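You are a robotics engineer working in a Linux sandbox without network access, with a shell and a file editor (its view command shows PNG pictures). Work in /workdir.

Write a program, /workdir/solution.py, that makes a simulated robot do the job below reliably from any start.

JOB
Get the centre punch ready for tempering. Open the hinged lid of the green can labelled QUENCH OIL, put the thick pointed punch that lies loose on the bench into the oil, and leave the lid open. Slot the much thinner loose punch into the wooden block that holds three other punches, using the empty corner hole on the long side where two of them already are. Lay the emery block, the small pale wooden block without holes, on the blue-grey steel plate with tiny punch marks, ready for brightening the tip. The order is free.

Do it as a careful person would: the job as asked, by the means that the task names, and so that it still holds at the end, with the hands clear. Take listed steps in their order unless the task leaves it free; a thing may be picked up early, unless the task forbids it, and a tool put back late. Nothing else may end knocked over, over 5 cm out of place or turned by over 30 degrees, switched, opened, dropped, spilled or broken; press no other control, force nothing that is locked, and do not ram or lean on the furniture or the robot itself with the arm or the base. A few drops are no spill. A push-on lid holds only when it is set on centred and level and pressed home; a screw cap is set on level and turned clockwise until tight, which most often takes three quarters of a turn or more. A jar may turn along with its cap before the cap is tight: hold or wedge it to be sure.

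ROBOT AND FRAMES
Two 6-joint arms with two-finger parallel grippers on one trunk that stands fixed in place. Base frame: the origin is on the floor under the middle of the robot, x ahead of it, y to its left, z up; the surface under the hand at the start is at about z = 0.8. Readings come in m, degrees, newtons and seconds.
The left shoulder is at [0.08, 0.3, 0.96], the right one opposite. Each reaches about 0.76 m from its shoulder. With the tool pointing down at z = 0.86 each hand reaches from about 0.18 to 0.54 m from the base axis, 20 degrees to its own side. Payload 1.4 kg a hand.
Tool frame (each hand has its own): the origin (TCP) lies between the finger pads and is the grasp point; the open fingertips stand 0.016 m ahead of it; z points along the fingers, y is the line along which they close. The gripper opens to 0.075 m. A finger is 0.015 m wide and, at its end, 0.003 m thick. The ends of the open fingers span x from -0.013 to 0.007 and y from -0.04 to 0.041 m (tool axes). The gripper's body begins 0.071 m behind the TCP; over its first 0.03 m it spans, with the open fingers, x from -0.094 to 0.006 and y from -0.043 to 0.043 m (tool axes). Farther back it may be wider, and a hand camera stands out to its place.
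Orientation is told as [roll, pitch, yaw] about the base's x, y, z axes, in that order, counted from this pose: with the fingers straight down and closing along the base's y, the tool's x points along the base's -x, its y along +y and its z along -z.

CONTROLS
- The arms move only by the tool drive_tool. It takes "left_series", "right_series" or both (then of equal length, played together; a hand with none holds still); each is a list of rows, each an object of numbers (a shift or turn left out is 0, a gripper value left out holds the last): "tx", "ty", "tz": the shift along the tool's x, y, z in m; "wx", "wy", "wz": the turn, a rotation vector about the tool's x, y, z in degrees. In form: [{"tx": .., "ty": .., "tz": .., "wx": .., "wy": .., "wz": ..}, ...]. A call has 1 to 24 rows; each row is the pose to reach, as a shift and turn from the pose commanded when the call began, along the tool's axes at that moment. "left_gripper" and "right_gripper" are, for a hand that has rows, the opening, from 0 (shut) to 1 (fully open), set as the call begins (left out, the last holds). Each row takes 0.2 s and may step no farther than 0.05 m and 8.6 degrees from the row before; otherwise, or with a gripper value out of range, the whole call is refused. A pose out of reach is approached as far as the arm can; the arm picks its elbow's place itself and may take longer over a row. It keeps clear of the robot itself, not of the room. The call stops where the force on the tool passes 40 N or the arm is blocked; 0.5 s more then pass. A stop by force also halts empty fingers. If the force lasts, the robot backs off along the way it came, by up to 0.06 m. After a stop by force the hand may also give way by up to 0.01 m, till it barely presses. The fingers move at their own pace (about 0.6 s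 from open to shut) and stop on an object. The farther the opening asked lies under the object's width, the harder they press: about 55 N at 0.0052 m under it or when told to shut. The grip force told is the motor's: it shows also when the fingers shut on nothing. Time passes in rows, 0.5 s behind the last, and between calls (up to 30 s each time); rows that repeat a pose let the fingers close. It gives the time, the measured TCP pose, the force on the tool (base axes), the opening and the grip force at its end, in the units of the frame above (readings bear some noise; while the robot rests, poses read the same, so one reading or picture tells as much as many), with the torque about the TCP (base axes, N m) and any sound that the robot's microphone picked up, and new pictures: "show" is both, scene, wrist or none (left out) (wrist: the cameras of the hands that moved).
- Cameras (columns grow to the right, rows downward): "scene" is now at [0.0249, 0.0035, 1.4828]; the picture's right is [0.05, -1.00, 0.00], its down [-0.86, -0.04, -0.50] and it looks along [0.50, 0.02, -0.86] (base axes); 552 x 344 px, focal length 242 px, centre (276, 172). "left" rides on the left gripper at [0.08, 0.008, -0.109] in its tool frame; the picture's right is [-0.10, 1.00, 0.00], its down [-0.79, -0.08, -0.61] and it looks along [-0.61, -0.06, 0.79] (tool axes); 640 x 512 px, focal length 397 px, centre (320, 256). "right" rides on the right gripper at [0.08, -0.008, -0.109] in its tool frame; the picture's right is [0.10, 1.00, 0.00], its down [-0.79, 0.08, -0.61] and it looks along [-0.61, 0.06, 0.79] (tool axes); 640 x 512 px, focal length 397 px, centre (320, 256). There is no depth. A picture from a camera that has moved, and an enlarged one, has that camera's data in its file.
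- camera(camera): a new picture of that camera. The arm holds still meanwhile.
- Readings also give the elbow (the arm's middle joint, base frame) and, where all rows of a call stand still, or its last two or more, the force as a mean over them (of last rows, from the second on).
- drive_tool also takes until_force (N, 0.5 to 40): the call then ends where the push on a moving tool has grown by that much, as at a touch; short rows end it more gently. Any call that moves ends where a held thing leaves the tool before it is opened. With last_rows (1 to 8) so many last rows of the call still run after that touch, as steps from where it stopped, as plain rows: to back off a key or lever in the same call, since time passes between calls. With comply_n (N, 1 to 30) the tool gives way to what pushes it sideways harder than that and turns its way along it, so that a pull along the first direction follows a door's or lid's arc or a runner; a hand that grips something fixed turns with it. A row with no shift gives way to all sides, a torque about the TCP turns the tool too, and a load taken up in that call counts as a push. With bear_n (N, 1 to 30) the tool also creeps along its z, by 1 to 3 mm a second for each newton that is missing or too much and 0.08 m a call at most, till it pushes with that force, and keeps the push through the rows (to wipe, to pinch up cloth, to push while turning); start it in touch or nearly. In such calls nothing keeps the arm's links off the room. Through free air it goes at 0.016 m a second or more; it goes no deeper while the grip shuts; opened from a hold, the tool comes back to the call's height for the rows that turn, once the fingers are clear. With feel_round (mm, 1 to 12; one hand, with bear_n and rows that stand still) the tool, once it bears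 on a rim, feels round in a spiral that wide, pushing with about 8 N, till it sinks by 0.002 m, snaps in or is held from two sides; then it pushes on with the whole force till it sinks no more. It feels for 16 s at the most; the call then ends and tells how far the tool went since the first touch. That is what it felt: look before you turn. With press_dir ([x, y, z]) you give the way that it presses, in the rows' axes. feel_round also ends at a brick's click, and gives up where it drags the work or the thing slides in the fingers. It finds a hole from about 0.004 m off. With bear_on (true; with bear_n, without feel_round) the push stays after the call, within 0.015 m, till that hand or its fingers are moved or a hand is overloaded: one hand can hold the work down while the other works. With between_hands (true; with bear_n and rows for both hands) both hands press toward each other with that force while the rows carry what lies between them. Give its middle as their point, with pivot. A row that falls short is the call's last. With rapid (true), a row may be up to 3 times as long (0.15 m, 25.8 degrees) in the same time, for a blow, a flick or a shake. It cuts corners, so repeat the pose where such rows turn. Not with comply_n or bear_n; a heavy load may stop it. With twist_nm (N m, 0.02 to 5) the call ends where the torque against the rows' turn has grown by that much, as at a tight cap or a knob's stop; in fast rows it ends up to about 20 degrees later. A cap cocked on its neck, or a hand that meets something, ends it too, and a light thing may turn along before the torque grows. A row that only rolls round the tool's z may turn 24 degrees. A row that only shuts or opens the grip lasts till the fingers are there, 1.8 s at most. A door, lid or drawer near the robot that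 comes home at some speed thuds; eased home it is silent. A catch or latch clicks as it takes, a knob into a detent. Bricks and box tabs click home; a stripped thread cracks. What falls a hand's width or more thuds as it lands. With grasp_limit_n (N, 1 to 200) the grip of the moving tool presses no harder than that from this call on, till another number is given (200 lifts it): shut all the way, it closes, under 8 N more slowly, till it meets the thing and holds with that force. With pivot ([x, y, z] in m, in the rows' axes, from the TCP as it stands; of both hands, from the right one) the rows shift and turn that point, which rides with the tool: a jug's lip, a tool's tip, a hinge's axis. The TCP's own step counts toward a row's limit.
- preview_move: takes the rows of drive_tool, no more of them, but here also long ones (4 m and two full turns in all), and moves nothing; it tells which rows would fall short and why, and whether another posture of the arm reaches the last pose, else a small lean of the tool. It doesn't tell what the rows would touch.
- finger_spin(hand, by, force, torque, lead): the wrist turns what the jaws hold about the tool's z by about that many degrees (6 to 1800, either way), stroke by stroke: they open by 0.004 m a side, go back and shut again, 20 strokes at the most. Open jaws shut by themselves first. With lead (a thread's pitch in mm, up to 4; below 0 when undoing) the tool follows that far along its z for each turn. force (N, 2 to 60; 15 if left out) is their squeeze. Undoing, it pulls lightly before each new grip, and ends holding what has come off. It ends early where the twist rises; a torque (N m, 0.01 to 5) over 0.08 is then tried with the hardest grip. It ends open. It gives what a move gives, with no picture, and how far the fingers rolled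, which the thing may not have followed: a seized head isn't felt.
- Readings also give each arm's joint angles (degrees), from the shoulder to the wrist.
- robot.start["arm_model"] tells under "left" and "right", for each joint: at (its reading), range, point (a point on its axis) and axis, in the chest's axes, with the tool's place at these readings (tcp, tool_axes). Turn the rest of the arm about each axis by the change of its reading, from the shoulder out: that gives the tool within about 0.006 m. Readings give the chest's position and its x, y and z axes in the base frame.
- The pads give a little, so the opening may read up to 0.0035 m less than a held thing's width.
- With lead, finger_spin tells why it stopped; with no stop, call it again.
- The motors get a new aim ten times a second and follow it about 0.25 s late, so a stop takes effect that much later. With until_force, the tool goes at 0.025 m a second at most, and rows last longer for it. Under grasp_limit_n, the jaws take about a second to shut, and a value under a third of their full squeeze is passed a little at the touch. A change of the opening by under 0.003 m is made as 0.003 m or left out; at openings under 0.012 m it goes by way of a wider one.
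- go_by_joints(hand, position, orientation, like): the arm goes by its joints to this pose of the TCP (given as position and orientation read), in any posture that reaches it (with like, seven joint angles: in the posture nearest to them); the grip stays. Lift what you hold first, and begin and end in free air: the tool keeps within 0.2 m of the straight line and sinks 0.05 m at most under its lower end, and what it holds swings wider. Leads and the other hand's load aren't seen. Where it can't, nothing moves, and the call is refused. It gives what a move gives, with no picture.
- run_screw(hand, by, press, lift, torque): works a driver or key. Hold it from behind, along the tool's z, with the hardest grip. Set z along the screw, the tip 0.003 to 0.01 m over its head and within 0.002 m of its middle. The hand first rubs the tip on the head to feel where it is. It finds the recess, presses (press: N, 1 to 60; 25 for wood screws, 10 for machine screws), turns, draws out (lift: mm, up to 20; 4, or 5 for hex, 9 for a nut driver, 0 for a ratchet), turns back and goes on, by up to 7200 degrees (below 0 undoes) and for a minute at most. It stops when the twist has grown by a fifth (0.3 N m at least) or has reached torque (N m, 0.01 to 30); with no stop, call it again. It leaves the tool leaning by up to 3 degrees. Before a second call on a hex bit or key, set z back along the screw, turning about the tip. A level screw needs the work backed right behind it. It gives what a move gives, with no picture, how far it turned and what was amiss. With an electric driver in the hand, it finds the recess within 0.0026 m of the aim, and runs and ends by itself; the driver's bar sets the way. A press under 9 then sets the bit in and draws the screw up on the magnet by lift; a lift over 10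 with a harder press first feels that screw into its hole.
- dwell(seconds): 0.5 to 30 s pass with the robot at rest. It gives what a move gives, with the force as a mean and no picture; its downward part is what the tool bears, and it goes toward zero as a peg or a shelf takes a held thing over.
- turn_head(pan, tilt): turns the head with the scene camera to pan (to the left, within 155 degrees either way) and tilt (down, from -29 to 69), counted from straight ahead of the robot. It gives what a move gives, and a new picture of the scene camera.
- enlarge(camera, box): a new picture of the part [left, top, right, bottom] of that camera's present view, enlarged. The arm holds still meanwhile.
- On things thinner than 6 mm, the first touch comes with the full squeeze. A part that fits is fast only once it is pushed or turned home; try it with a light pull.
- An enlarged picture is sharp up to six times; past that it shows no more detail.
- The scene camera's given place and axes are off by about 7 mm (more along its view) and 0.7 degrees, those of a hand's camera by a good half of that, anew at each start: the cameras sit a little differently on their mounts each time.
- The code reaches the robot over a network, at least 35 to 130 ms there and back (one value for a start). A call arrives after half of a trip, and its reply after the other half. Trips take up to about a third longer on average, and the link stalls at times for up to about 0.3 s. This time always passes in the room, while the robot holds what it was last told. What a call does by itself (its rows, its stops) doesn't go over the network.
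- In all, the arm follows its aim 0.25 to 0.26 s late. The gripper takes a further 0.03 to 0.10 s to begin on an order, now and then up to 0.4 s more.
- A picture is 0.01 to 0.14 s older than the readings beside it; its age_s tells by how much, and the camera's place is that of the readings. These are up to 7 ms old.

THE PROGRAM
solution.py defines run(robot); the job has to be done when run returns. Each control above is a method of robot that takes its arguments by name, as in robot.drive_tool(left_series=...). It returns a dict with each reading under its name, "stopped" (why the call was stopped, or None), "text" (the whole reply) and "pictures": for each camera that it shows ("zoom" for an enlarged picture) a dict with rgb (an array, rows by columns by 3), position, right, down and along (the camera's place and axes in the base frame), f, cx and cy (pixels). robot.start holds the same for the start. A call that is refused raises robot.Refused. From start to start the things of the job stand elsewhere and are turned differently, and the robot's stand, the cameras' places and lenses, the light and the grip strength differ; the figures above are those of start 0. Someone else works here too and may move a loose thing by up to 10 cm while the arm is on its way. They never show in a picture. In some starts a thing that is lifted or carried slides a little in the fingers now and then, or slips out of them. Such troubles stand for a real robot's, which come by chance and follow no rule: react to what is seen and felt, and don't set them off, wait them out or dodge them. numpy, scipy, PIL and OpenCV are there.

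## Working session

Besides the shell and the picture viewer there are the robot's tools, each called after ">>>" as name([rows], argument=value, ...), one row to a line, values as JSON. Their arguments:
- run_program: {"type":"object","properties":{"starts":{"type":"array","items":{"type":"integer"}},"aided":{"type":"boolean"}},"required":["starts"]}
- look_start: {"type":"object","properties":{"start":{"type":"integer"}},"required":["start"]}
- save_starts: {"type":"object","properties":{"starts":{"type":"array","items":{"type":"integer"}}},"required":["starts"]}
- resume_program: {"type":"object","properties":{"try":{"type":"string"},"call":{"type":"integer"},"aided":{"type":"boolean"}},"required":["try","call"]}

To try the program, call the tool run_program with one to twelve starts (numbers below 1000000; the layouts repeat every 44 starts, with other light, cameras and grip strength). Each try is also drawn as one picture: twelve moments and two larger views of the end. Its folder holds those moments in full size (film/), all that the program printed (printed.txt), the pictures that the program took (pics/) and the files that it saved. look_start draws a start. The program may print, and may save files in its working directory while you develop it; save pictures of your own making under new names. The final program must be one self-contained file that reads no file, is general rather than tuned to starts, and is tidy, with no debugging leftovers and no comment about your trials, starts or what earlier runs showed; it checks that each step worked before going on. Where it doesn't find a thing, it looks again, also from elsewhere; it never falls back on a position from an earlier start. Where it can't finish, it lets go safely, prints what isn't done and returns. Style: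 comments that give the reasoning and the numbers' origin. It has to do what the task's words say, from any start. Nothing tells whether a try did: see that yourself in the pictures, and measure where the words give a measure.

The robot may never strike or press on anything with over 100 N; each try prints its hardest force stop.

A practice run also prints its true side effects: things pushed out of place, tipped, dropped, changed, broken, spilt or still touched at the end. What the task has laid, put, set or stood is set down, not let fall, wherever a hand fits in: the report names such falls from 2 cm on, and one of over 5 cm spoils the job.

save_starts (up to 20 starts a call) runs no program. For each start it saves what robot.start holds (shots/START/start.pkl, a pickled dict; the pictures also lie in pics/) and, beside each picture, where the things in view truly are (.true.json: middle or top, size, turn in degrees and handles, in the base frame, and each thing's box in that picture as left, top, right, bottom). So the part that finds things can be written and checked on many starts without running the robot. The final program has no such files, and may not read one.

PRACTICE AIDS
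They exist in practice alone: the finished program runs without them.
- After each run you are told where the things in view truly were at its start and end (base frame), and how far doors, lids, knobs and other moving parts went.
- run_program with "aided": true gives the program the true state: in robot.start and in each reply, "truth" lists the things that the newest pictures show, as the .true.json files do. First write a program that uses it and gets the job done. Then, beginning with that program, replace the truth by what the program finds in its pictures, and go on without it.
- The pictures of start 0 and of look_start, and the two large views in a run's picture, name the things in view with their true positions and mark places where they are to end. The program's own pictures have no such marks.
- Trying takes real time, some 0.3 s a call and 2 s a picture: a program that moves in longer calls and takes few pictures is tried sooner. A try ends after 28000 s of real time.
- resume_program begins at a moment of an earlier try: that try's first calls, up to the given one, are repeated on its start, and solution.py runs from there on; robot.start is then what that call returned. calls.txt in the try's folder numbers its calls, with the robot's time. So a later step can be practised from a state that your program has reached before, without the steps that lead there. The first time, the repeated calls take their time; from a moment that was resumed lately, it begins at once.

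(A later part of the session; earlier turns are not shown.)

```bash
cd /workdir/dev && wc -l parts/*.py && cat build.sh && cat ed.py && cat parts/p0_head.py
```

```text
    45 parts/p0_head.py
   270 parts/p1_kin.py
    67 parts/p2_route.py
   195 parts/p3_arm.py
   153 parts/p4_view.py
   104 parts/p5_calib.py
   305 parts/p6_find.py
   319 parts/p7_plan.py
   199 parts/p8_shop.py
   372 parts/p9_job.py
  2029 total
#!/bin/sh
cd /workdir/dev; cat parts/p*.py devlib.py $1 > ../solution.py; python3 -m py_compile ../solution.py && rm -rf ../__pycache__
def sub(path, old, new, n=1):
    path='/workdir/dev/parts/'+path; s=open(path).read(); assert s.count(old)==n, (path, old, s.count(old)); open(path,'w').write(s.replace(old,new))
def cut(path, a, b, new):
    path='/workdir/dev/parts/'+path; s=open(path).read(); assert s.count(a)==1,(a,s.count(a)); i=s.index(a); j=s.index(b,i) if b else len(s); open(path,'w').write(s[:i]+new+s[j:])
"""Get the centre punch ready for tempering.

The head camera maps the bench and finds the things by their outlines. The
hand cameras are located on that map by the bench's texture, which calibrates
the arms. Every grasp is planned together with its set-down, against a model
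of the arm and of what stands on the bench, and every step is checked by a
fresh look before the next begins. Lengths are in metres, angles in radians.
"""
import itertools
from dataclasses import dataclass, replace

import cv2
import numpy as np
from scipy.optimize import least_squares
from scipy.spatial.transform import Rotation

DEG = np.pi / 180
UP = np.array([0.0, 0.0, 1.0])
HANDS = ("left", "right")
SIDE = {"left": 1.0, "right": -1.0}

# Sizes of the things, measured in enlarged pictures.
BENCH_Z, WORK_DEPTH = 0.8, 0.445          # behind this depth stands the tall gear
CAN_RADIUS, CAN_FOOT, CAN_FLOOR_Z, CAN_RIM_Z = 0.052, 0.12, 0.806, 0.98
LID_RADIUS, LID_Z = 0.055, 0.986
HINGE_OUT, HINGE_Z = 0.059, 0.984       # the hinge pin, from the can's axis
KNOB_OUT, KNOB_Z = 0.030, 1.010         # the knob's head, opposite the hinge
KNOB_RADIUS, KNOB_HALF_HEIGHT = 0.011, 0.006
LID_STOP = 105 * DEG                    # the lid rests here, leaning back
RACK = (0.135, 0.09, 0.06)              # the wooden block with six holes
HOLE_PITCH, HOLE_RADIUS, HOLE_FLOOR_Z = 0.042, 0.014, 0.812
# The holes, with the one to be filled first: two punches stand in line with it, one beside the far one.
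EMPTY_HOLES = HOLE_PITCH * np.array([(-1, 0.5), (-1, -0.5), (0, -0.5)])
FILLED_HOLES = HOLE_PITCH * np.array([(0, 0.5), (1, 0.5), (1, -0.5)])
STANDING_TOP_Z = (0.945, 0.965, 0.965)  # the tips of the punches in them
RACK_TOP_Z = BENCH_Z + RACK[2]
SIZE = {"thin": (0.120, 0.014, 0.014), "thick": (0.116, 0.022, 0.022),
        "emery": (0.110, 0.042, 0.023), "plate": (0.100, 0.070, 0.012),
        "rack": RACK}


class Trouble(Exception):
    """A step did not go as planned; the caller looks again and retries."""
```

```bash
cd /workdir/dev && ls parts && cat m_job.py && cat devlib.py
```

```text
p0_head.py
p1_kin.py
p2_route.py
p3_arm.py
p4_view.py
p5_calib.py
p6_find.py
p7_plan.py
p8_shop.py
p9_job.py

_run=run
def run(robot):
    try: _run(robot)
    finally: finish()

import pickle
LOG=[]; TRUTH={}
class Spy:
    def __init__(s,r): s.r=r; s.start=r.start; s.Refused=r.Refused; s.n=0; s.note(r.start); CALLS.append(s)
    def note(s,rep):
        for t in rep.get('truth') or []: TRUTH[t['name']]=t
        return rep
    def __getattr__(s,name):
        def f(**k):
            s.n+=1
            return s.note(getattr(s.r,name)(**k))
        return f
def truth_now(robot): return dict(TRUTH)
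def pack(v):
    return dict(jpg=cv2.imencode('.png',v.rgb)[1],valid=np.packbits(v.valid),position=v.position,axes=v.axes,f=v.f,centre=v.centre)
def unpack_view(d):
    rgb=cv2.imdecode(d['jpg'],1)
    return View(rgb,np.unpackbits(d['valid'])[:rgb.shape[0]*rgb.shape[1]].reshape(rgb.shape[:2])>0,d['position'],d['axes'],d['f'],d['centre'])
def things_from(T):
    W={}
    for k,n in (('thin','medium pin punch'),('thick','stout centre punch'),('emery','emery block'),('plate','scribed steel plate')):
        if n in T: W[k]=Thing(k,*T[n]['centre'][:2],T[n]['yaw']*DEG)
    if 'oil quench can' in T: W['can']=Thing('can',*T['oil quench can']['centre'][:2],(T['oil quench can']['yaw']-90)*DEG,T['quench can lid']['now']*DEG if 'quench can lid' in T else 0.0)
    if 'punch block' in T: W['rack']=Thing('rack',*T['punch block']['centre'][:2],(T['punch block']['yaw']+90)*DEG,-1.0)
    if 'rack' in W:
        W['bench']=Thing('bench',W['rack'].x-0.2,W['rack'].y-0.23,0.0,0.52)
    return W
def dev_things(robot): return things_from(TRUTH)
def save_state(job,path):
    pickle.dump(dict(arms={h:dict({k:getattr(a,k) for k in ('offset','sag','mount','aim','drag','lead')},ch=vars(a.chain)) for h,a in job.arms.items()},chart=pack(job.chart),head=pack(job.head),head_error=job.head_error,
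       things={k:vars(t) for k,t in job.things.items()},truth=dict(TRUTH),n=job.robot.n),open(path,'wb'))
def load_state(job,path):
    d=pickle.load(open(path,'rb'))
    for h,a in job.arms.items(): vars(a).update(d['arms'][h]); vars(a.chain).update(a.ch)
    job.chart=unpack_view(d['chart']); job.head=unpack_view(d['head']); job.head_error=d['head_error']
    job.things={k:Thing(**t) for k,t in d['things'].items()}; TRUTH.update(d['truth'])
np.set_printoptions(suppress=True,linewidth=200,precision=3)
QUIET=set()
def NOTE(tag,*a):
    def f(x):
        if isinstance(x,np.ndarray): return '['+' '.join('%.3g'%v if abs(v)<1 and tag=='find' else '%.1f'%v for v in x)+']'
        if isinstance(x,(float,np.floating)): return '%.3g'%x
        return str(x)
    NOTES.append('%d %s '%(CALLS[0].n if CALLS else 0,tag)+' '.join(f(x) for x in a))
NOTES=[]; CALLS=[]
NAME={'thin':'medium pin punch','thick':'stout centre punch','emery':'emery block'}
def dev_off(job):
    T=things_from(TRUTH); return np.mean([job.things[k].centre-T[k].centre for k in ('can','rack')],0)*[1,1,0]
def dev_err(job):
    if not TRUTH: return ''
    T=things_from(TRUTH); o=dev_off(job)
    return 'off %s '%(o[:2]*1e3).round(0)+' '.join('%s %.0f,%.0f,%.0f'%(k,*((t.centre-T[k].centre-o)[:2]*1e3),wrap(t.yaw-T[k].yaw,np.pi if k in('emery','plate') else 2*np.pi)/DEG) for k,t in job.things.items() if k in T and k!='bench')
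def dev_hold(job,arm,hold):
    if not TRUTH: return ''
    job.robot.camera(camera='scene'); t=TRUTH[NAME[hold.kind]]; P,R=arm.pose; A=R@hold.axes
    return 'true err %s yaw/tilt %s %s (model elev %.0f)'%(((t['centre']+dev_off(job)-P-R@hold.centre)*1e3).round(0),t.get('yaw'),t.get('tilt'),np.arcsin(A[2,0])/DEG)
def dev_lid(job):
    if not TRUTH: return ''
    job.robot.camera(camera='scene'); return TRUTH['quench can lid']['now'],TRUTH['oil quench can']['centre']
def finish():
    open('notes.txt','w').write('\n'.join(NOTES)+'\n'); pickle.dump(LOG,open('log.pkl','wb'))
```

```bash
cd /workdir/dev && cat parts/p1_kin.py parts/p2_route.py
```

```text
# ---------------------------------------------------------------- kinematics

def turn(axis, angle):
    """Rotation matrices about a base axis (0, 1, 2), for any array of angles."""
    angle = np.asarray(angle, float)
    i, j = (axis + 1) % 3, (axis + 2) % 3
    m = np.zeros(angle.shape + (3, 3))
    m[..., axis, axis] = 1
    m[..., i, i] = m[..., j, j] = np.cos(angle)
    m[..., j, i] = np.sin(angle)
    m[..., i, j] = -np.sin(angle)
    return m


def apply(rot, vector):
    return (rot @ np.asarray(vector, float)[..., None])[..., 0]


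def flip(rot):
    return np.swapaxes(rot, -1, -2)


def norm(vector):
    return np.linalg.norm(vector, axis=-1)


def unit(vector):
    return vector / norm(vector)[..., None]


def heading(yaw):
    return turn(2, yaw)[..., 0]


def wrap(angle, period=2 * np.pi):
    return (angle + period / 2) % period - period / 2


def grid(*axes):
    """Every combination of the given values, as one flat array per axis."""
    return [a.ravel() for a in np.meshgrid(*axes, indexing="ij")]


TOOL_DOWN = np.diag([-1.0, 1.0, -1.0])

# Link lengths and joint ranges, read off robot.start["arm_model"]. Its third
# joint is a dummy and is left out. The ranges stop 8 degrees short of the
# straight elbow and 12 short of where the wrist's pitch and roll axes line up,
# since a small change of pose takes a large change of the joints there.
SHOULDER_OUT, UPPER_ARM, FOREARM, FOREARM_BEND, WRIST_LINK = 0.02, 0.264, 0.2522, 13.76 * DEG, 0.0739
WRIST_TO_TCP = np.array([0.044, 0.0, 0.1665])
Q_MIN = np.array([-148, -88, 22, -88, 12, -118]) * DEG
Q_MAX = np.array([173, 118, 175, 88, 168, 118]) * DEG
MOST_INWARD = 60 * DEG      # swung farther in, the arm would near the trunk


class Chain:
    """An arm's geometry; `stance` shifts and tilts its base from the nominal place."""

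    def __init__(self, hand, stance=(0,) * 6):
        self.side = SIDE[hand]
        self.base = np.array([0.06, 0.3 * self.side, 0.96]) + stance[:3]
        self.tilt = Rotation.from_rotvec(stance[3:]).as_matrix()

    def links(self, q):
        """Shoulder, elbow, wrist pitch and wrist centre points; wrist and tool axes."""
        plane = self.tilt @ turn(2, -self.side * q[..., 0])
        shoulder = self.base + SHOULDER_OUT * plane[..., 0]
        elbow = shoulder + UPPER_ARM * (plane @ turn(1, q[..., 1]))[..., 2]
        pitch = elbow + FOREARM * (plane @ turn(1, q[..., 1] + q[..., 2] - FOREARM_BEND))[..., 2]
        wrist_axes = plane @ turn(1, q[..., 1:4].sum(-1))
        centre = pitch + WRIST_LINK * wrist_axes[..., 2]
        rot = wrist_axes @ turn(0, -self.side * (q[..., 4] - np.pi / 2)) @ turn(2, -self.side * q[..., 5])
        return shoulder, elbow, pitch, centre, wrist_axes, rot

    def forward(self, q):
        *_, centre, _, rot = self.links(q)
        return centre + apply(rot, WRIST_TO_TCP), rot

    def inverse(self, pos, rot):
        """Joint angles for tool poses; out of reach the elbow comes out straight."""
        centre = (pos - apply(rot, WRIST_TO_TCP) - self.base) @ self.tilt
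        azimuth = np.arctan2(centre[..., 1], centre[..., 0])
        local = turn(2, -azimuth) @ self.tilt.T @ rot
        swing = np.arcsin(np.clip(-local[..., 1, 2], -1, 1))
        pitch = np.arctan2(local[..., 0, 2], local[..., 2, 2]) % (2 * np.pi)
        roll = np.arctan2(local[..., 1, 0], local[..., 1, 1])
        out = norm(centre[..., :2]) - SHOULDER_OUT - WRIST_LINK * np.sin(pitch)
        up = centre[..., 2] - WRIST_LINK * np.cos(pitch)
        bend = np.arccos(np.clip((out**2 + up**2 - UPPER_ARM**2 - FOREARM**2) / (2 * UPPER_ARM * FOREARM), -1, 1))
        lift = np.arctan2(out, up) - np.arctan2(FOREARM * np.sin(bend), UPPER_ARM + FOREARM * np.cos(bend))
        elbow = bend + FOREARM_BEND
        return np.stack([-self.side * azimuth, lift, elbow, pitch - lift - elbow,
                         np.pi / 2 - self.side * swing, -self.side * roll], -1)

    def levers(self, q, point):
        """How far a point of the tool rises for a radian of each joint."""
        def height(angles):
            pos, rot = self.forward(angles)
            return (pos + apply(rot, point))[..., 2]
        return (height(q[..., None, :] + 1e-4 * np.eye(6)) - height(q)[..., None]) / 1e-4

    def moments(self, q):
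        """For each joint, the lever of the weight that it holds up, in the hand's weights."""
        shoulder, elbow, pitch, centre, wrist_axes, rot = self.links(q)
        out = heading(-self.side * q[..., 0])
        wrist = ((centre + 0.04 * rot[..., 2] - pitch) * out).sum(-1)
        fore = wrist + 1.6 * ((pitch - elbow) * out).sum(-1)
        upper = fore + 2.8 * ((elbow - shoulder) * out).sum(-1)
        swing = 0.07 * self.side * (np.cross(rot[..., 2], UP) * wrist_axes[..., 0]).sum(-1)
        return np.stack([0 * wrist, upper, fore, wrist, swing, 0 * wrist], -1)


def tool_axes(yaw, pitch, lean=0.0):
    """The tool, pitched forward from pointing down, leant sideways and yawed."""
    return turn(2, yaw) @ turn(0, lean) @ turn(1, -np.asarray(pitch)) @ TOOL_DOWN


# ------------------------------------------------------ shapes and clearance

@dataclass
class Thing:
    """A thing on the bench. Its x axis runs along its length: toward the tip
    for a punch, from the hinge to the knob for the can, and for the rack away
    from the end with the hole to be filled. `detail` is the lid's angle for
    the can and the side (1 or -1, along y) of that hole for the rack. The bench
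    is told by the middle of its front edge and half the width that is in use.
    `lift` is how high over the bench a thing rests."""
    kind: str
    x: float
    y: float
    yaw: float
    detail: float = 0.0
    lift: float = 0.0

    @property
    def axes(self):
        return turn(2, self.yaw)

    @property
    def centre(self):
        return self.at(0, 0, BENCH_Z + self.lift + (SIZE[self.kind][2] / 2 if self.kind in SIZE else 0))

    def at(self, along, across, z):
        return np.array([self.x, self.y, z]) + self.axes @ [along, across, 0]

    def apart(self, other):
        """How far its ends are from another pose's."""
        return max(norm(self.at(end, 0, 0) - other.at(end, 0, 0)) for end in (-0.05, 0.05))


def lid_frame(can, angle):
    """The hinge point and the lid's axes (x toward the knob, z its normal)."""
    return can.at(-HINGE_OUT, 0, HINGE_Z), can.axes @ turn(1, -np.asarray(angle))


LID_MIDDLE = np.array([HINGE_OUT, 0, LID_Z - HINGE_Z])
KNOB_MIDDLE = np.array([HINGE_OUT + KNOB_OUT, 0, KNOB_Z - HINGE_Z])


def goal_hole(rack):
    return rack.at(*EMPTY_HOLES[0] * [1, rack.detail], RACK_TOP_Z)


def box(centre, axes, size):
    """The signed distance to a box, as a function of points."""
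    def distance(points):
        d = abs((points - centre) @ axes) - np.asarray(size) / 2
        return norm(np.maximum(d, 0)) + np.minimum(d.max(-1), 0)
    return distance


def cylinder(centre, axis, radius, length):
    def distance(points):
        along = (points - centre) @ axis
        across = np.sqrt(np.maximum(((points - centre)**2).sum(-1) - along**2, 0)) - radius
        along = abs(along) - length / 2
        return (np.hypot(np.maximum(across, 0), np.maximum(along, 0))
                + np.minimum(np.maximum(across, along), 0))
    return distance


def post(foot, radius, top_z):
    return cylinder(np.array([foot[0], foot[1], (BENCH_Z + top_z) / 2]), UP, radius, top_z - BENCH_Z)


def lid_solid(can, angle, under=0.002, over=0.002):
    """The lid's plate; thickened on one side, it keeps fingers to the other."""
    hinge, axes = lid_frame(can, angle)
    return cylinder(hinge + axes @ (LID_MIDDLE + [0, 0, (over - under) / 2]), axes[:, 2], LID_RADIUS, over + under)


def knob_solid(can, angle):
    hinge, axes = lid_frame(can, angle)
    return cylinder(hinge + axes @ (KNOB_MIDDLE - [0, 0, 0.009]), axes[:, 2], KNOB_RADIUS, 0.03)


def can_solids(can):
    return [post(can.centre, LID_RADIUS, CAN_RIM_Z + 0.002),
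            box(can.centre, can.axes, (CAN_FOOT, CAN_FOOT, 0.012)),
            box(can.at(-HINGE_OUT, 0, HINGE_Z - 0.008), can.axes, (0.012, 0.032, 0.026))]


def standing_solids(rack):
    return [post(rack.at(x, y, 0), 0.011, top) for (x, y), top in zip(FILLED_HOLES * [1, rack.detail], STANDING_TOP_Z)]


def solids(thing):
    if thing.kind == "bench":
        # Forge, pot and grinder stand at the back; vice, tins and anvil to the sides.
        return [box(thing.at(WORK_DEPTH + 0.5, 0, 1.0), thing.axes, (1.0, 3.0, 0.6))] + [
            box(thing.at(0.3, side * (thing.detail + 0.5), BENCH_Z), thing.axes, (0.9, 1.0, 0.3)) for side in (1, -1)]
    if thing.kind == "can":
        return can_solids(thing) + [lid_solid(thing, thing.detail), knob_solid(thing, thing.detail)]
    if thing.kind == "slotted":     # the thin punch in its hole, leaning any way
        return [post(thing.centre, 0.035, HOLE_FLOOR_Z + SIZE["thin"][0])]
    whole = [box(thing.centre, thing.axes, SIZE[thing.kind])]
    return whole + standing_solids(thing) if thing.kind == "rack" else whole


def obstacles(things, without=()):
    return [s for name, thing in things.items() if name not in without for s in solids(thing)]


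# The hand in tool axes, measured in side views: a finger's outline as x, z and
# thickness there, then rail, motor, camera strut and camera as x, y, z, radius.
FINGER = np.array([
    (0.007, 0.016, 0.003), (-0.008, 0.016, 0.003), (0.007, 0, 0.005), (-0.022, 0, 0.005),
    (0.007, -0.02, 0.009), (-0.015, -0.02, 0.009), (-0.036, -0.016, 0.008), (-0.05, -0.031, 0.012),
    (0.007, -0.04, 0.015), (-0.022, -0.042, 0.016), (-0.069, -0.043, 0.016), (-0.094, -0.049, 0.02),
    (0.007, -0.062, 0.025), (-0.025, -0.062, 0.025), (-0.058, -0.062, 0.025), (-0.094, -0.066, 0.025)])
BODY = np.array([(x, y, -0.08, 0.013) for x in (-0.083, -0.057, -0.031, -0.005) for y in (-0.04, -0.013, 0.013, 0.04)]
                + [(-0.044, 0, z, 0.033) for z in (-0.11, -0.14, -0.17)] + [(-0.082, 0, -0.1, 0.018)]
                + [(x, 0.005, -0.127, 0.009) for x in (0.01, 0.035, 0.06)] + [(0.091, 0.009, -0.124, 0.02)])
FULL_GAP, FINGERTIP_Z = 0.075, 0.016


def finger_points(gap):
    x, z, thickness = FINGER.T
    return np.concatenate([np.stack([x, side * (gap / 2 + t), z], -1)
                           for side in (1, -1) for t in (0 * thickness, thickness)])


def clearance(chain, q, gap, shapes, load=None, tips_on_bench=False):
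    """The least distance of arm, hand and load (points in tool axes) from the
    shapes and the bench. `tips_on_bench` lets fingertips and load reach the bench."""
    shoulder, elbow, pitch, centre, wrist_axes, rot = chain.links(q)
    sharp = finger_points(gap)
    exempt = np.flatnonzero(sharp[:, 2] > -0.01)
    if load is not None:
        exempt = np.r_[exempt, len(sharp) + np.arange(len(load))]
        sharp = np.concatenate([sharp, load])
    on_hand = centre[..., None, :] + (np.concatenate([sharp, BODY[:, :3] * [1, chain.side, 1]]) + WRIST_TO_TCP) @ flip(rot)
    # The wrist's motor and the forearm, as balls of 0.045 m.
    on_arm = np.stack([centre - 0.055 * wrist_axes[..., 0]] + [pitch + f * (elbow - pitch) for f in (0, 0.2, 0.4, 0.6)], -2)
    points = np.concatenate([on_hand, on_arm], -2)
    room = points[..., 2] - BENCH_Z
    if tips_on_bench:
        room[..., exempt] = 1.0
    for shape in shapes:
        room = np.minimum(room, shape(points))
    room = (room - np.r_[np.zeros(len(sharp)), BODY[:, 3], [0.045] * 5]).min(-1)
    # The hand's camera can also meet its own arm.
    camera = on_hand[..., -1, :]
    for a, b in ((shoulder, elbow), (elbow, pitch)):
        share = np.clip(((camera - a) * (b - a)).sum(-1) / ((b - a)**2).sum(-1), 0, 1)
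        room = np.minimum(room, norm(camera - a - share[..., None] * (b - a)) - 0.07)
    return room


# -------------------------------------------------------------------- routes

# How far the hand moves for one radian of each joint, roughly.
JOINT_LEVER = np.array([0.5, 0.55, 0.4, 0.25, 0.18, 0.13])


def between(a, b, step=0.012):
    """Joint poses on the line from a to b, both ends included."""
    return np.linspace(a, b, int(norm((b - a) * JOINT_LEVER) / step) + 2)


def route(start, goal, room, margin):
    """Joint waypoints from start to goal on which `room`, a function of the joints, keeps a margin.

    The straight line if it is free, else two random trees grown till they
    meet and then shortened. The margin tapers toward the ends, which may
    themselves lie close to something, and shrinks while no way is found.
    """
    ends = np.array([start, goal])
    at_ends = room(ends) - 0.003

    def free(a, b):
        q = between(a, b)
        need = (at_ends + 0.15 * norm((q[:, None] - ends) * JOINT_LEVER)).min(1)
        return (room(q) >= np.minimum(need, margin)).all()

    if free(start, goal):
        return ends
    rng = np.random.default_rng(0)
    # Detours go over things rather than round them: up at the shoulder and elbow.
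    floor, ceiling = Q_MIN + 8 * DEG, np.minimum(Q_MAX - 8 * DEG, np.r_[MOST_INWARD, Q_MAX[1:]])
    low = np.maximum(ends.min(0) - np.array([12, 35, 30, 35, 25, 25]) * DEG, floor)
    high = np.minimum(ends.max(0) + np.array([12, 5, 35, 35, 25, 25]) * DEG, ceiling)
    trees = [[[start]], [[goal]]]       # each node is kept as its path from the root

    def grow(tree, target, stride):
        path = min(tree, key=lambda p: norm((p[-1] - target) * JOINT_LEVER))
        distance = norm((target - path[-1]) * JOINT_LEVER)
        node = path[-1] + (target - path[-1]) * min(1.0, stride / max(distance, 1e-9))
        if not free(path[-1], node):
            return None
        tree.append(path + [node])
        return tree[-1]

    for attempt in range(1, 2400):
        if attempt % 400 == 0:
            margin *= 0.7
        near, far = trees[attempt % 2], trees[1 - attempt % 2]
        # Short steps from a known pose find the way out of a tight spot.
        nearby = near[rng.integers(len(near))][-1] + rng.normal(0, 0.025, 6) / JOINT_LEVER
        target = rng.uniform(low, high) if rng.random() < 0.6 else np.clip(nearby, floor, ceiling)
        branch = grow(near, target, rng.choice([0.04, 0.12, 0.3]))
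        other = branch and grow(far, branch[-1], np.inf)
        if other:
            path = branch + other[-2::-1]
            path = path[::-1] if attempt % 2 else path
            for _ in range(40):
                dense = np.concatenate([between(a, b, 0.03)[1:] for a, b in zip(path, path[1:])])
                owner = np.concatenate([[k] * (len(between(a, b, 0.03)) - 1)
                                        for k, (a, b) in enumerate(zip(path, path[1:]))])
                i, j = np.sort(rng.integers(len(dense), size=2))
                if owner[i] < owner[j] and free(dense[i], dense[j]):
                    path = path[:owner[i] + 1] + [dense[i], dense[j]] + path[owner[j] + 1:]
    raise Trouble("no free way for the arm")
```

```bash
cd /workdir/dev && cat parts/p3_arm.py parts/p4_view.py parts/p5_calib.py
```

```text
# ------------------------------------------------------------------ the arms

# How far each joint gives per metre of lever under the centre punch, and the
# other things' weights as a share of its, from where the loaded arm comes to rest.
GIVE = np.array([0, 1.6, 2.0, 14.0, 8.0, 0]) * DEG
WEIGHT = {"thick": 1.0, "thin": 0.5, "emery": 0.25}


class Arm:
    """One arm. Plans are in true joint angles; the motors read a little
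    differently, and friction makes each joint stop short of its command."""

    def __init__(self, robot, hand):
        self.robot, self.hand = robot, hand
        self.nominal = Chain(hand)      # the arm as the robot reckons it
        self.chain = Chain(hand)        # and as it truly stands
        self.offset = np.zeros(6)       # true minus read joint angles
        self.sag = np.zeros(6)          # and the part of that which grows with load
        self.trim = np.zeros(6)         # and what the last look showed beyond both
        self.mount = np.zeros(6)        # how the camera sits off its nominal place
        self.drag = np.ones(6)          # the joints' friction, as a share of its usual size
        self.lead = np.zeros(6)         # which way each joint's command pulls, -1 to 1
        self.hold = None                # what the fingers carry, and how
        self.lens = View.of(robot.start["pictures"][hand])
        self.read(robot.start)
        self.aim = self.motor.copy()    # the joint angles last commanded

    def read(self, reply):
        # The pose is read more finely than the joints, so they are taken from it.
        rot = Rotation.from_euler("xyz", reply[f"{self.hand}_orientation"], degrees=True).as_matrix()
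        self.motor = self.nominal.inverse(np.array(reply[f"{self.hand}_position"]), rot @ TOOL_DOWN)
        self.gap = reply[f"{self.hand}_finger_gap"]
        self.force = np.array(reply[f"{self.hand}_force"])
        return reply

    def error(self, q):
        return self.offset + self.trim + self.sag * self.nominal.moments(q)

    @property
    def q(self):
        return self.motor + self.error(self.motor)

    @property
    def pose(self):
        return self.chain.forward(self.q)

    def solve(self, pos, rot):
        """Joint angles for tool poses, and the least angle left to a joint's limit."""
        q = self.chain.inverse(pos, rot)
        motor = q - self.error(q)
        return q, np.minimum(np.minimum(motor - Q_MIN, Q_MAX - motor).min(-1), q[..., 2] - Q_MIN[2])

    def friction(self, q):
        """How far each joint trails its command in slow motion, as measured."""
        return self.drag * (np.array([0.26, 0.22, 0.15, 0.22, 0.27, 0.33])
                            + np.array([0, 0.4, 0.45, 0, 0, 0]) * abs(self.nominal.moments(q))) * DEG

    def droop(self, q):
        """How far each joint hangs below its command under the load."""
        return GIVE * WEIGHT[self.hold.kind] * self.nominal.levers(q, self.hold.centre) if self.hold else 0.0

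    def strides(self, path):
        """The steps' lengths. A row may turn 8.6 degrees for its 0.05 m, so a radian counts as 0.33 m."""
        pos, rot = self.nominal.forward(path)
        return np.maximum(norm(np.diff(pos, axis=0)), 0.33 * Rotation.from_matrix(flip(rot[:-1]) @ rot[1:]).magnitude())

    def send(self, aims, **options):
        """Command these motor angles row by row; why it stopped, or None."""
        # Steps are split to stay under the 0.05 m and 8.6 degrees that a row may take.
        ends = np.concatenate([[self.aim], aims])
        splits = (self.strides(ends) / 0.045).astype(int) + 1
        aims = np.concatenate([np.linspace(a, b, n + 1)[1:] for a, b, n in zip(ends, ends[1:], splits)])
        for first in range(0, len(aims), 24):
            batch = aims[first:first + 24]
            origin, axes = self.nominal.forward(self.aim)
            pos, rot = self.nominal.forward(batch)
            rows = np.hstack([(pos - origin) @ axes, Rotation.from_matrix(axes.T @ rot).as_rotvec(degrees=True)])
            series = [dict(zip(("tx", "ty", "tz", "wx", "wy", "wz"), row)) for row in rows.tolist()]
            reply = self.read(self.robot.drive_tool(**{f"{self.hand}_series": series}, **options))
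            self.aim = batch[-1]
            LOG.append(('send',self.hand,batch.copy(),self.motor.copy(),self.force,self.gap,reply["stopped"],reply["time"],reply["text"]))  #DEV
            if reply["stopped"] or "out of reach" in reply["text"]:
                self.aim, self.lead = self.motor.copy(), np.zeros(6)
                return reply["stopped"] or "out of reach"
        return None

    def follow(self, path, speed=0.2, opening=None, **options):
        """Move along joint waypoints, easing in and out; why it stopped, or None."""
        path = np.concatenate([[self.motor], path - self.error(path)])
        path = np.concatenate([between(a, b, 0.004) for a, b in zip(path, path[1:])])
        length = np.r_[0, np.cumsum(self.strides(path) + 1e-9)]
        marks = [0.0]
        while marks[-1] < length[-1]:
            left = length[-1] - marks[-1]
            marks.append(marks[-1] + min(speed * 0.2, 0.004 + marks[-1], 0.0015 + 0.45 * left))
        rows = np.stack([np.interp(marks, length, column) for column in path.T], 1)
        # Lead each joint by its friction, in the direction it is going.
        aims = []
        for before, row in zip(rows, rows[1:]):
            self.lead = np.clip(self.lead + np.clip((row - before) / (0.1 * DEG), -1, 1), -1, 1)
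            aims.append(row + self.lead * self.friction(row) + self.droop(row))
        if opening is not None:
            options[f"{self.hand}_gripper"] = opening / FULL_GAP
        stop = self.send(np.array(aims), **options)
        LOG.append(('follow',self.hand,rows[-1].copy(),self.motor.copy(),self.lead.copy(),self.aim.copy(),speed,stop))  #DEV
        return stop

    def learn_drag(self):
        """After a move through free air, what the joints trail by is their friction."""
        seen = self.drag * self.lead * (self.aim - self.motor) / self.friction(self.motor)
        self.drag = np.clip(self.drag + 0.2 * (abs(self.lead) == 1) * (seen - self.drag), 0.4, 2.2)

    def settle(self, q):
        """Take out what is left of a miss; a joint that turns back must first undo its lead."""
        for _ in range(3):
            miss = q - self.q
            LOG.append(('settle',self.hand,_,miss.copy(),self.chain.forward(q)[0]-self.pose[0]))  #DEV
            if norm(self.chain.forward(q)[0] - self.pose[0]) < 0.0015:
                return
            worth = abs(miss) * JOINT_LEVER > 0.0005
            lead = np.where(worth, np.sign(miss), self.lead)
            step = worth * miss + (lead - self.lead) * self.friction(self.motor)
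            self.lead = lead
            self.send(self.aim + np.array([0.4, 0.7, 0.9, 1, 1])[:, None] * np.clip(step, -3 * DEG, 3 * DEG))

    def line(self, pos, rot):
        """Joint waypoints that take the tool straight to a pose."""
        start, axes = self.pose
        share = np.linspace(0, 1, int(norm(pos - start) / 0.01) + 2)[1:, None]
        swing = Rotation.from_matrix(axes.T @ rot).as_rotvec()
        q, slack = self.solve(start + share * (pos - start), axes @ Rotation.from_rotvec(share * swing).as_matrix())
        if slack.min() < -1.5 * DEG:
            raise Trouble(f"out of the {self.hand} arm's reach")
        return q

    def resync(self):
        """After a stop the commanded pose is not known; set it outright."""
        pos, rot = self.nominal.forward(self.motor)
        like = np.insert(self.motor / DEG, 2, 0.0)
        try:
            reply = self.robot.go_by_joints(
                hand=self.hand, position=pos.tolist(), like=like.tolist(),
                orientation=Rotation.from_matrix(rot @ TOOL_DOWN).as_euler("xyz", degrees=True).tolist())
        except self.robot.Refused:
            return
        self.aim, self.lead = self.motor.copy(), np.zeros(6)
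        self.read(reply)

    def grip(self, opening, force=200):
        """Set the fingers with the arm standing still."""
        self.send(np.array([self.aim]), grasp_limit_n=force, **{f"{self.hand}_gripper": opening / FULL_GAP})

    def holding(self):
        """Whether the shut fingers stand at the load's width; the pads give up to 0.0035 m."""
        return -0.005 < self.gap - SIZE[self.hold.kind][1] < 0.003

    def look(self):
        """The hand camera's view, placed by the calibration."""
        view = View.of(self.robot.camera(camera=self.hand)["pictures"][self.hand])
        # The camera's given pose is the newest reading of the arm.
        at, axes = camera_mount(self.chain.side)
        rot = view.axes @ axes.T
        self.motor = self.nominal.inverse(view.position - rot @ at, rot)
        return self.placed(view)

    def placed(self, view):
        position, axes = camera_pose(self.chain, self.q, self.mount)
        return replace(view, position=position, axes=axes)

    def share_in_view(self, q, points):
        """The share of the points that the camera would see, above the gripper's body."""
        position, axes = camera_pose(self.chain, q, self.mount)
        pixels = replace(self.lens, position=position, axes=axes).project(points)
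        return ((pixels > 5) & (pixels < 2 * self.lens.centre * [1, 0.8])).all(-1).mean()

    def align(self, view, pixels, points):
        """Trim the joint angles so that the camera sees these points at these pixels."""
        def misfit(trim):
            self.trim = trim
            return np.r_[(self.placed(view).project(points) - pixels).ravel(), trim / (0.2 * DEG)]
        self.trim = least_squares(misfit, np.zeros(6), loss="soft_l1", x_scale=DEG).x


def camera_mount(side):
    """Place and axes of a hand's camera in tool axes, as robot.start gives them."""
    return (np.array([0.08, 0.0078 * side, -0.109]),
            turn(2, -174.41 * DEG * side) @ turn(1, 37.74 * DEG) @ turn(2, -90 * DEG))


def camera_pose(chain, q, mount):
    at, axes = camera_mount(chain.side)
    pos, rot = chain.forward(q)
    return pos + apply(rot, at + mount[:3]), rot @ axes @ Rotation.from_rotvec(mount[3:]).as_matrix()


# --------------------------------------------------------------------- views

@dataclass
class View:
    """A picture with its camera: `axes` has the columns right, down and along."""
    rgb: np.ndarray
    valid: np.ndarray
    position: np.ndarray
    axes: np.ndarray
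    f: float
    centre: np.ndarray

    @classmethod
    def of(cls, picture):
        axes = np.stack([picture["right"], picture["down"], picture["along"]], 1)
        rgb = np.asarray(picture["rgb"])
        # The given centre counts from the picture's corner, half a pixel before pixel 0.
        return cls(rgb, np.ones(rgb.shape[:2], bool), np.array(picture["position"], float),
                   Rotation.from_matrix(axes).as_matrix(), picture["f"],
                   np.array([picture["cx"], picture["cy"]]) - 0.5)

    def project(self, points):
        local = (points - self.position) @ self.axes
        return self.centre + self.f * local[..., :2] / np.maximum(local[..., 2:], 1e-3)

    def rays(self, pixels):
        flat = (np.asarray(pixels) - self.centre) / self.f
        return np.concatenate([flat, np.ones_like(flat[..., :1])], -1) @ self.axes.T

    def on_level(self, pixels, z):
        rays = self.rays(pixels)
        return self.position + rays * ((z - self.position[2]) / rays[..., 2:])

    def nudged(self, change):
        """The camera shifted and turned a little, in its own axes."""
        return replace(self, position=self.position + self.axes @ change[:3],
                       axes=self.axes @ Rotation.from_rotvec(change[3:6]).as_matrix())


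def stitch(tiles, whole):
    """Enlargements from one camera pose, as one large view exposed like the whole picture."""
    views = [View.of(tile) for tile in tiles]
    for v in views:
        spots = np.stack(grid(*(np.arange(8, n - 8, 8) for n in v.valid.shape[::-1])), 1)
        there = sample(whole.rgb, whole.project(whole.position + v.rays(spots)))
        gain = np.median((there + 1.0) / (sample(blur(v.rgb, 2), spots) + 1.0), 0)
        v.rgb = np.clip(v.rgb * gain, 0, 255).astype(np.uint8)
    first = views[0]
    size = np.array(first.rgb.shape[1::-1])
    low = np.min([-v.centre * first.f / v.f for v in views], 0)
    width, height = np.max([(size - v.centre) * first.f / v.f - low for v in views], 0).astype(int)
    rgb, valid = np.zeros((height, width, 3), np.uint8), np.zeros((height, width), bool)
    for v in views:
        scale = first.f / v.f
        shift = np.c_[scale * np.eye(2), -v.centre * scale - low]
        inside = cv2.warpAffine(np.full(v.valid.shape, 255, np.uint8), shift, (width, height)) == 255
        rgb[inside] = cv2.warpAffine(v.rgb, shift, (width, height), flags=cv2.INTER_CUBIC,
                                     borderMode=cv2.BORDER_REPLICATE)[inside]
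        valid |= inside
    return View(rgb, valid, first.position, first.axes, first.f, -low)


def sample(image, pixels):
    """The image at these pixels, interpolated; zero outside."""
    flat = np.clip(pixels, -10, 30000).astype(np.float32).reshape(-1, 2)
    padded = np.pad(flat, ((0, -len(flat) % 1024), (0, 0))).reshape(-1, 1024, 2)
    values = cv2.remap(image, padded, None, cv2.INTER_LINEAR).reshape((-1,) + image.shape[2:])
    return values[:len(flat)].reshape(pixels.shape[:-1] + image.shape[2:])


def blur(image, sigma):
    return cv2.GaussianBlur(image, (0, 0), sigma)


# The part of the bench that the arms can reach, as x and y ranges.
WORKSPACE = np.array([(0.2, 0.9), (-0.55, 0.7)])


class Plan:
    """A view redrawn as seen from straight above, true to scale at the level z.
    Rows run along the base's x, columns along its y."""

    def __init__(self, view, z, cell, area=WORKSPACE):
        self.cell, self.origin = cell, np.array(area)[:, 0]
        xs, ys = (np.arange(low, high, cell) for low, high in area)
        self.points = np.stack(np.broadcast_arrays(xs[:, None], ys[None, :], z), -1)
        self.pixels = view.project(self.points)
        # Smooth first where several pixels fall into one cell.
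        shrink = view.f * cell / max(norm(self.points.mean((0, 1)) - view.position), 0.1)
        rgb = view.rgb.astype(np.float32)
        self.rgb = sample(blur(rgb, 0.35 * shrink) if shrink > 1.5 else rgb, self.pixels)
        self.valid = sample(view.valid.astype(np.float32), self.pixels) > 0.99

    def texture(self):
        """The specks and blotches alone, free of lighting."""
        grey, weight = np.log(self.rgb.mean(-1) + 10), self.valid.astype(np.float32)
        fine, coarse = (blur(grey * weight, s) / (blur(weight, s) + 1e-6) for s in (1, 6))
        return np.clip(fine - coarse, -0.15, 0.15) * weight


def hide_fingers(view, pos, rot, gap):
    """Mark the hand itself, at the given tool pose, as not to be looked at."""
    mask = np.ones(view.valid.shape, np.uint8)
    rail = BODY[:16, :3] + [0.013, 0, 0.013]
    for part in np.split(finger_points(gap), 2) + [rail * [1, 2.5, 1]]:
        outline = cv2.convexHull(view.project(pos + part @ rot.T).astype(np.int32))
        cv2.fillConvexPoly(mask, outline, 0)
        cv2.polylines(mask, [outline], True, 0, 31)
    return replace(view, valid=view.valid & (mask > 0))


def bench_matches(view, chart, searches):
    """Pixels of a hand's picture and the spots on the chart that they show.

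    Patches of bench are compared from above. Each search is a range and a
    patch radius in cells, and begins from the camera pose that the last found.
    """
    change, reference = np.zeros(6), chart.texture()
    area = np.stack([chart.origin, chart.origin + (np.array(reference.shape) - 0.5) * chart.cell], 1)
    for reach, radius in searches:
        moved = view.nudged(change)
        plan = Plan(moved, BENCH_Z, chart.cell, area)
        # Far away the view is too flat to match.
        plan.valid &= norm(plan.points - moved.position) < min(0.55, 3.3 * (moved.position[2] - BENCH_Z))
        texture = plan.texture()
        whole = cv2.erode((plan.valid & chart.valid).astype(np.uint8), np.ones((2 * radius + 1,) * 2, np.uint8))
        border = reach + radius
        spots = np.argwhere(whole[border:-border:radius, border:-border:radius]) * radius + border
        pixels, points = [], []
        for i, j in spots[::len(spots) // 300 + 1]:
            score = cv2.matchTemplate(reference[i - border:i + border + 1, j - border:j + border + 1],
                                      texture[i - radius:i + radius + 1, j - radius:j + radius + 1],
                                      cv2.TM_CCOEFF_NORMED)
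            _, best, _, (b, a) = cv2.minMaxLoc(score)
            if best > 0.45 and 0 < min(a, b) and max(a, b) < 2 * reach:
                fine = [(low - high) / (2 * (low + high - 2 * best) - 1e-9) for low, high in
                        ((score[a - 1, b], score[a + 1, b]), (score[a, b - 1], score[a, b + 1]))]
                pixels.append(plan.pixels[i, j])
                points.append(plan.points[i, j] + chart.cell * np.array([a + fine[0] - reach, b + fine[1] - reach, 0]))
        if len(points) < 12:
            return None
        pixels, points = np.array(pixels), np.array(points)
        _, agree = cv2.findHomography(pixels, points[:, :2] * 1000, cv2.RANSAC, 1.5)
        if agree is None or agree.sum() < 12:
            return None
        pixels, points = pixels[agree.ravel() > 0], points[agree.ravel() > 0]
        change = least_squares(lambda c: np.r_[(view.nudged(c).project(points) - pixels).ravel(),
                                               c[:3] / 0.01, c[3:] / 0.1], change, loss="soft_l1").x
    miss = norm(view.nudged(change).project(points) - pixels)
    good = miss < 2.0
    return (pixels[good], points[good], change) if good.sum() >= 12 and np.median(miss) < 1.0 else None


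# --------------------------------------------------------------- calibration

@dataclass
class Sighting:
    """Spots of bench in a hand's picture (as tangents from the camera's axis)
    and in the head camera's chart (as pixels), with the motor angles."""
    hand: str
    motor: np.ndarray
    tangents: np.ndarray
    chart_pixels: np.ndarray


# An arm's errors, as usual value and spread: its camera's mount (as stated),
# its base's stance, the joints' offsets and their sag under load (as measured).
ARM_ERRORS = np.array([[0] * 6 + [0, 0, 0, 0, -0.9 * DEG, 0] + [0] * 6 + [0, 0.4 * DEG, 1.8 * DEG, 1.6 * DEG, 4 * DEG, 0],
                       [0.003] * 3 + [0.3 * DEG] * 3 + [0.004, 0.004, 0.003, 0.4 * DEG, 0.4 * DEG, 0]
                       + [4 * DEG] * 6 + [0, 0.4 * DEG, 0.6 * DEG, 1.2 * DEG, 3 * DEG, 0]])
HEAD_SPREAD = np.array([0.006] * 3 + [0.6 * DEG] * 3)
# Beyond these a sighting may be off by this much in each joint, and a spot by 0.7 px.
STRAY, SPOT_SPREAD = 0.1 * DEG, 0.7 / 397


def calibrate(chart, arms, sightings):
    """Fit the arms' errors to the sightings, and return the head camera's.
    Each unknown is counted in its own spread, which makes it its own misfit."""
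    groups = {}
    for hand in HANDS:
        own = [s for s in sightings if s.hand == hand]
        if own:
            motor = np.array([s.motor for s in own])
            groups[hand] = (motor, Chain(hand).moments(motor), np.array([s.tangents for s in own]),
                            np.array([s.chart_pixels for s in own]))
    cuts = np.cumsum([6] + [24 + 6 * len(group[0]) for group in groups.values()])

    def per_arm(x):
        for hand, part in zip(groups, np.split(x, cuts)[1:]):
            mount, stance, offset, sag = np.split(ARM_ERRORS[0] + ARM_ERRORS[1] * part[:24], 4)
            yield hand, mount, Chain(hand, stance), offset, sag, STRAY * part[24:].reshape(-1, 6)

    def misfit(x):
        head, out = chart.nudged(HEAD_SPREAD * x[:6]), [x]
        for hand, mount, chain, offset, sag, stray in per_arm(x):
            motor, moments, tangents, chart_pixels = groups[hand]
            position, axes = camera_pose(chain, motor + offset + sag * moments + stray, mount)
            local = (head.on_level(chart_pixels, BENCH_Z) - position[:, None]) @ axes
            out.append((local[..., :2] / local[..., 2:] - tangents).ravel() / SPOT_SPREAD)
        return np.concatenate(out)

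    # First plainly, then so that a false sighting cannot pull the rest along.
    x = least_squares(misfit, np.zeros(cuts[-1]), max_nfev=8).x
    x = least_squares(misfit, x, loss="cauchy", f_scale=3, max_nfev=8).x
    for hand, *errors, _ in per_arm(x):
        arm = arms[hand]
        arm.mount, arm.chain, arm.offset, arm.sag = errors
    LOG.append(('calib',x.copy(),cuts,list(groups)))  #DEV
    return HEAD_SPREAD * x[:6]


def viewpoints(arm, shapes, room, centre, spread, seed):
    """Poses, `room` clear of everything, from which the hand's camera looks
    down on the bench within `spread` (x, y) of `centre`."""
    rng = np.random.default_rng(seed)
    n = 4000
    rot = tool_axes(rng.uniform(-2.3, 2.3, n), rng.uniform(-0.5, 1.3, n), rng.uniform(-0.5, 0.5, n))
    # The fingers hide the picture's lower part; the free part's middle is 19 degrees off the tool's z.
    gaze = apply(rot, [-0.33, 0, 0.94])
    spot = np.c_[centre[:2] + spread * rng.uniform(-1, 1, (n, 2)), np.full(n, BENCH_Z)]
    pos = spot - rng.uniform(0.22, 0.45, (n, 1)) * gaze - apply(rot, [0.08, 0, -0.109])
    q, slack = arm.solve(pos, rot)
    # The arm keeps to its own side of the trunk.
    q = q[(slack > 8 * DEG) & (gaze[:, 2] < -0.55) & (q[:, 0] < 50 * DEG) & (q[:, 2] < 135 * DEG)]
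    return q[clearance(arm.chain, q, FULL_GAP, shapes) > room]


def tour(start, poses, count):
    """So many of the poses, as unlike as may be, in a short order."""
    chosen = [start]
    for _ in range(min(count, len(poses))):
        chosen.append(poses[norm(poses[:, None] - chosen).min(1).argmax()])
    ordered = [chosen.pop(0)]
    while chosen:
        ordered.append(chosen.pop(int(np.argmin(norm((np.array(chosen) - ordered[-1]) * JOINT_LEVER)))))
    return ordered[1:]


def lookout(arms, spot, things, used):
    """The arm and pose with the best free view of a spot, away from the camera places used."""
    shapes, options = obstacles(things), []
    tall = [shape for thing in things.values() if thing.kind in ("can", "rack") for shape in solids(thing)]
    targets = spot + ring(0.04, 0.005)[::3]
    for arm in arms:
        q = viewpoints(arm, shapes, 0.03, spot, 0.0, len(used))[:400]
        eye = camera_pose(arm.chain, q, arm.mount)[0]
        lines = targets[:, None] + np.linspace(0.05, 1, 16)[:, None] * (eye[:, None, None] - targets[:, None])
        blocked = np.min([shape(lines).min(-1) for shape in tall], 0) < 0
        cost = 4 * blocked.mean(1) + 2 * norm(eye - spot) - unit(eye - spot)[:, 2] + norm((q - arm.q) * JOINT_LEVER)
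        for place in used:
            cost += 2 * ramp(norm(eye - place), 0.15, 0.0)
        options += [(c, arm, pose) for c, pose in zip(cost, q)]
    if not options:
        raise Trouble("no hand can look there")
    return min(options, key=lambda option: option[0])[1:]
```

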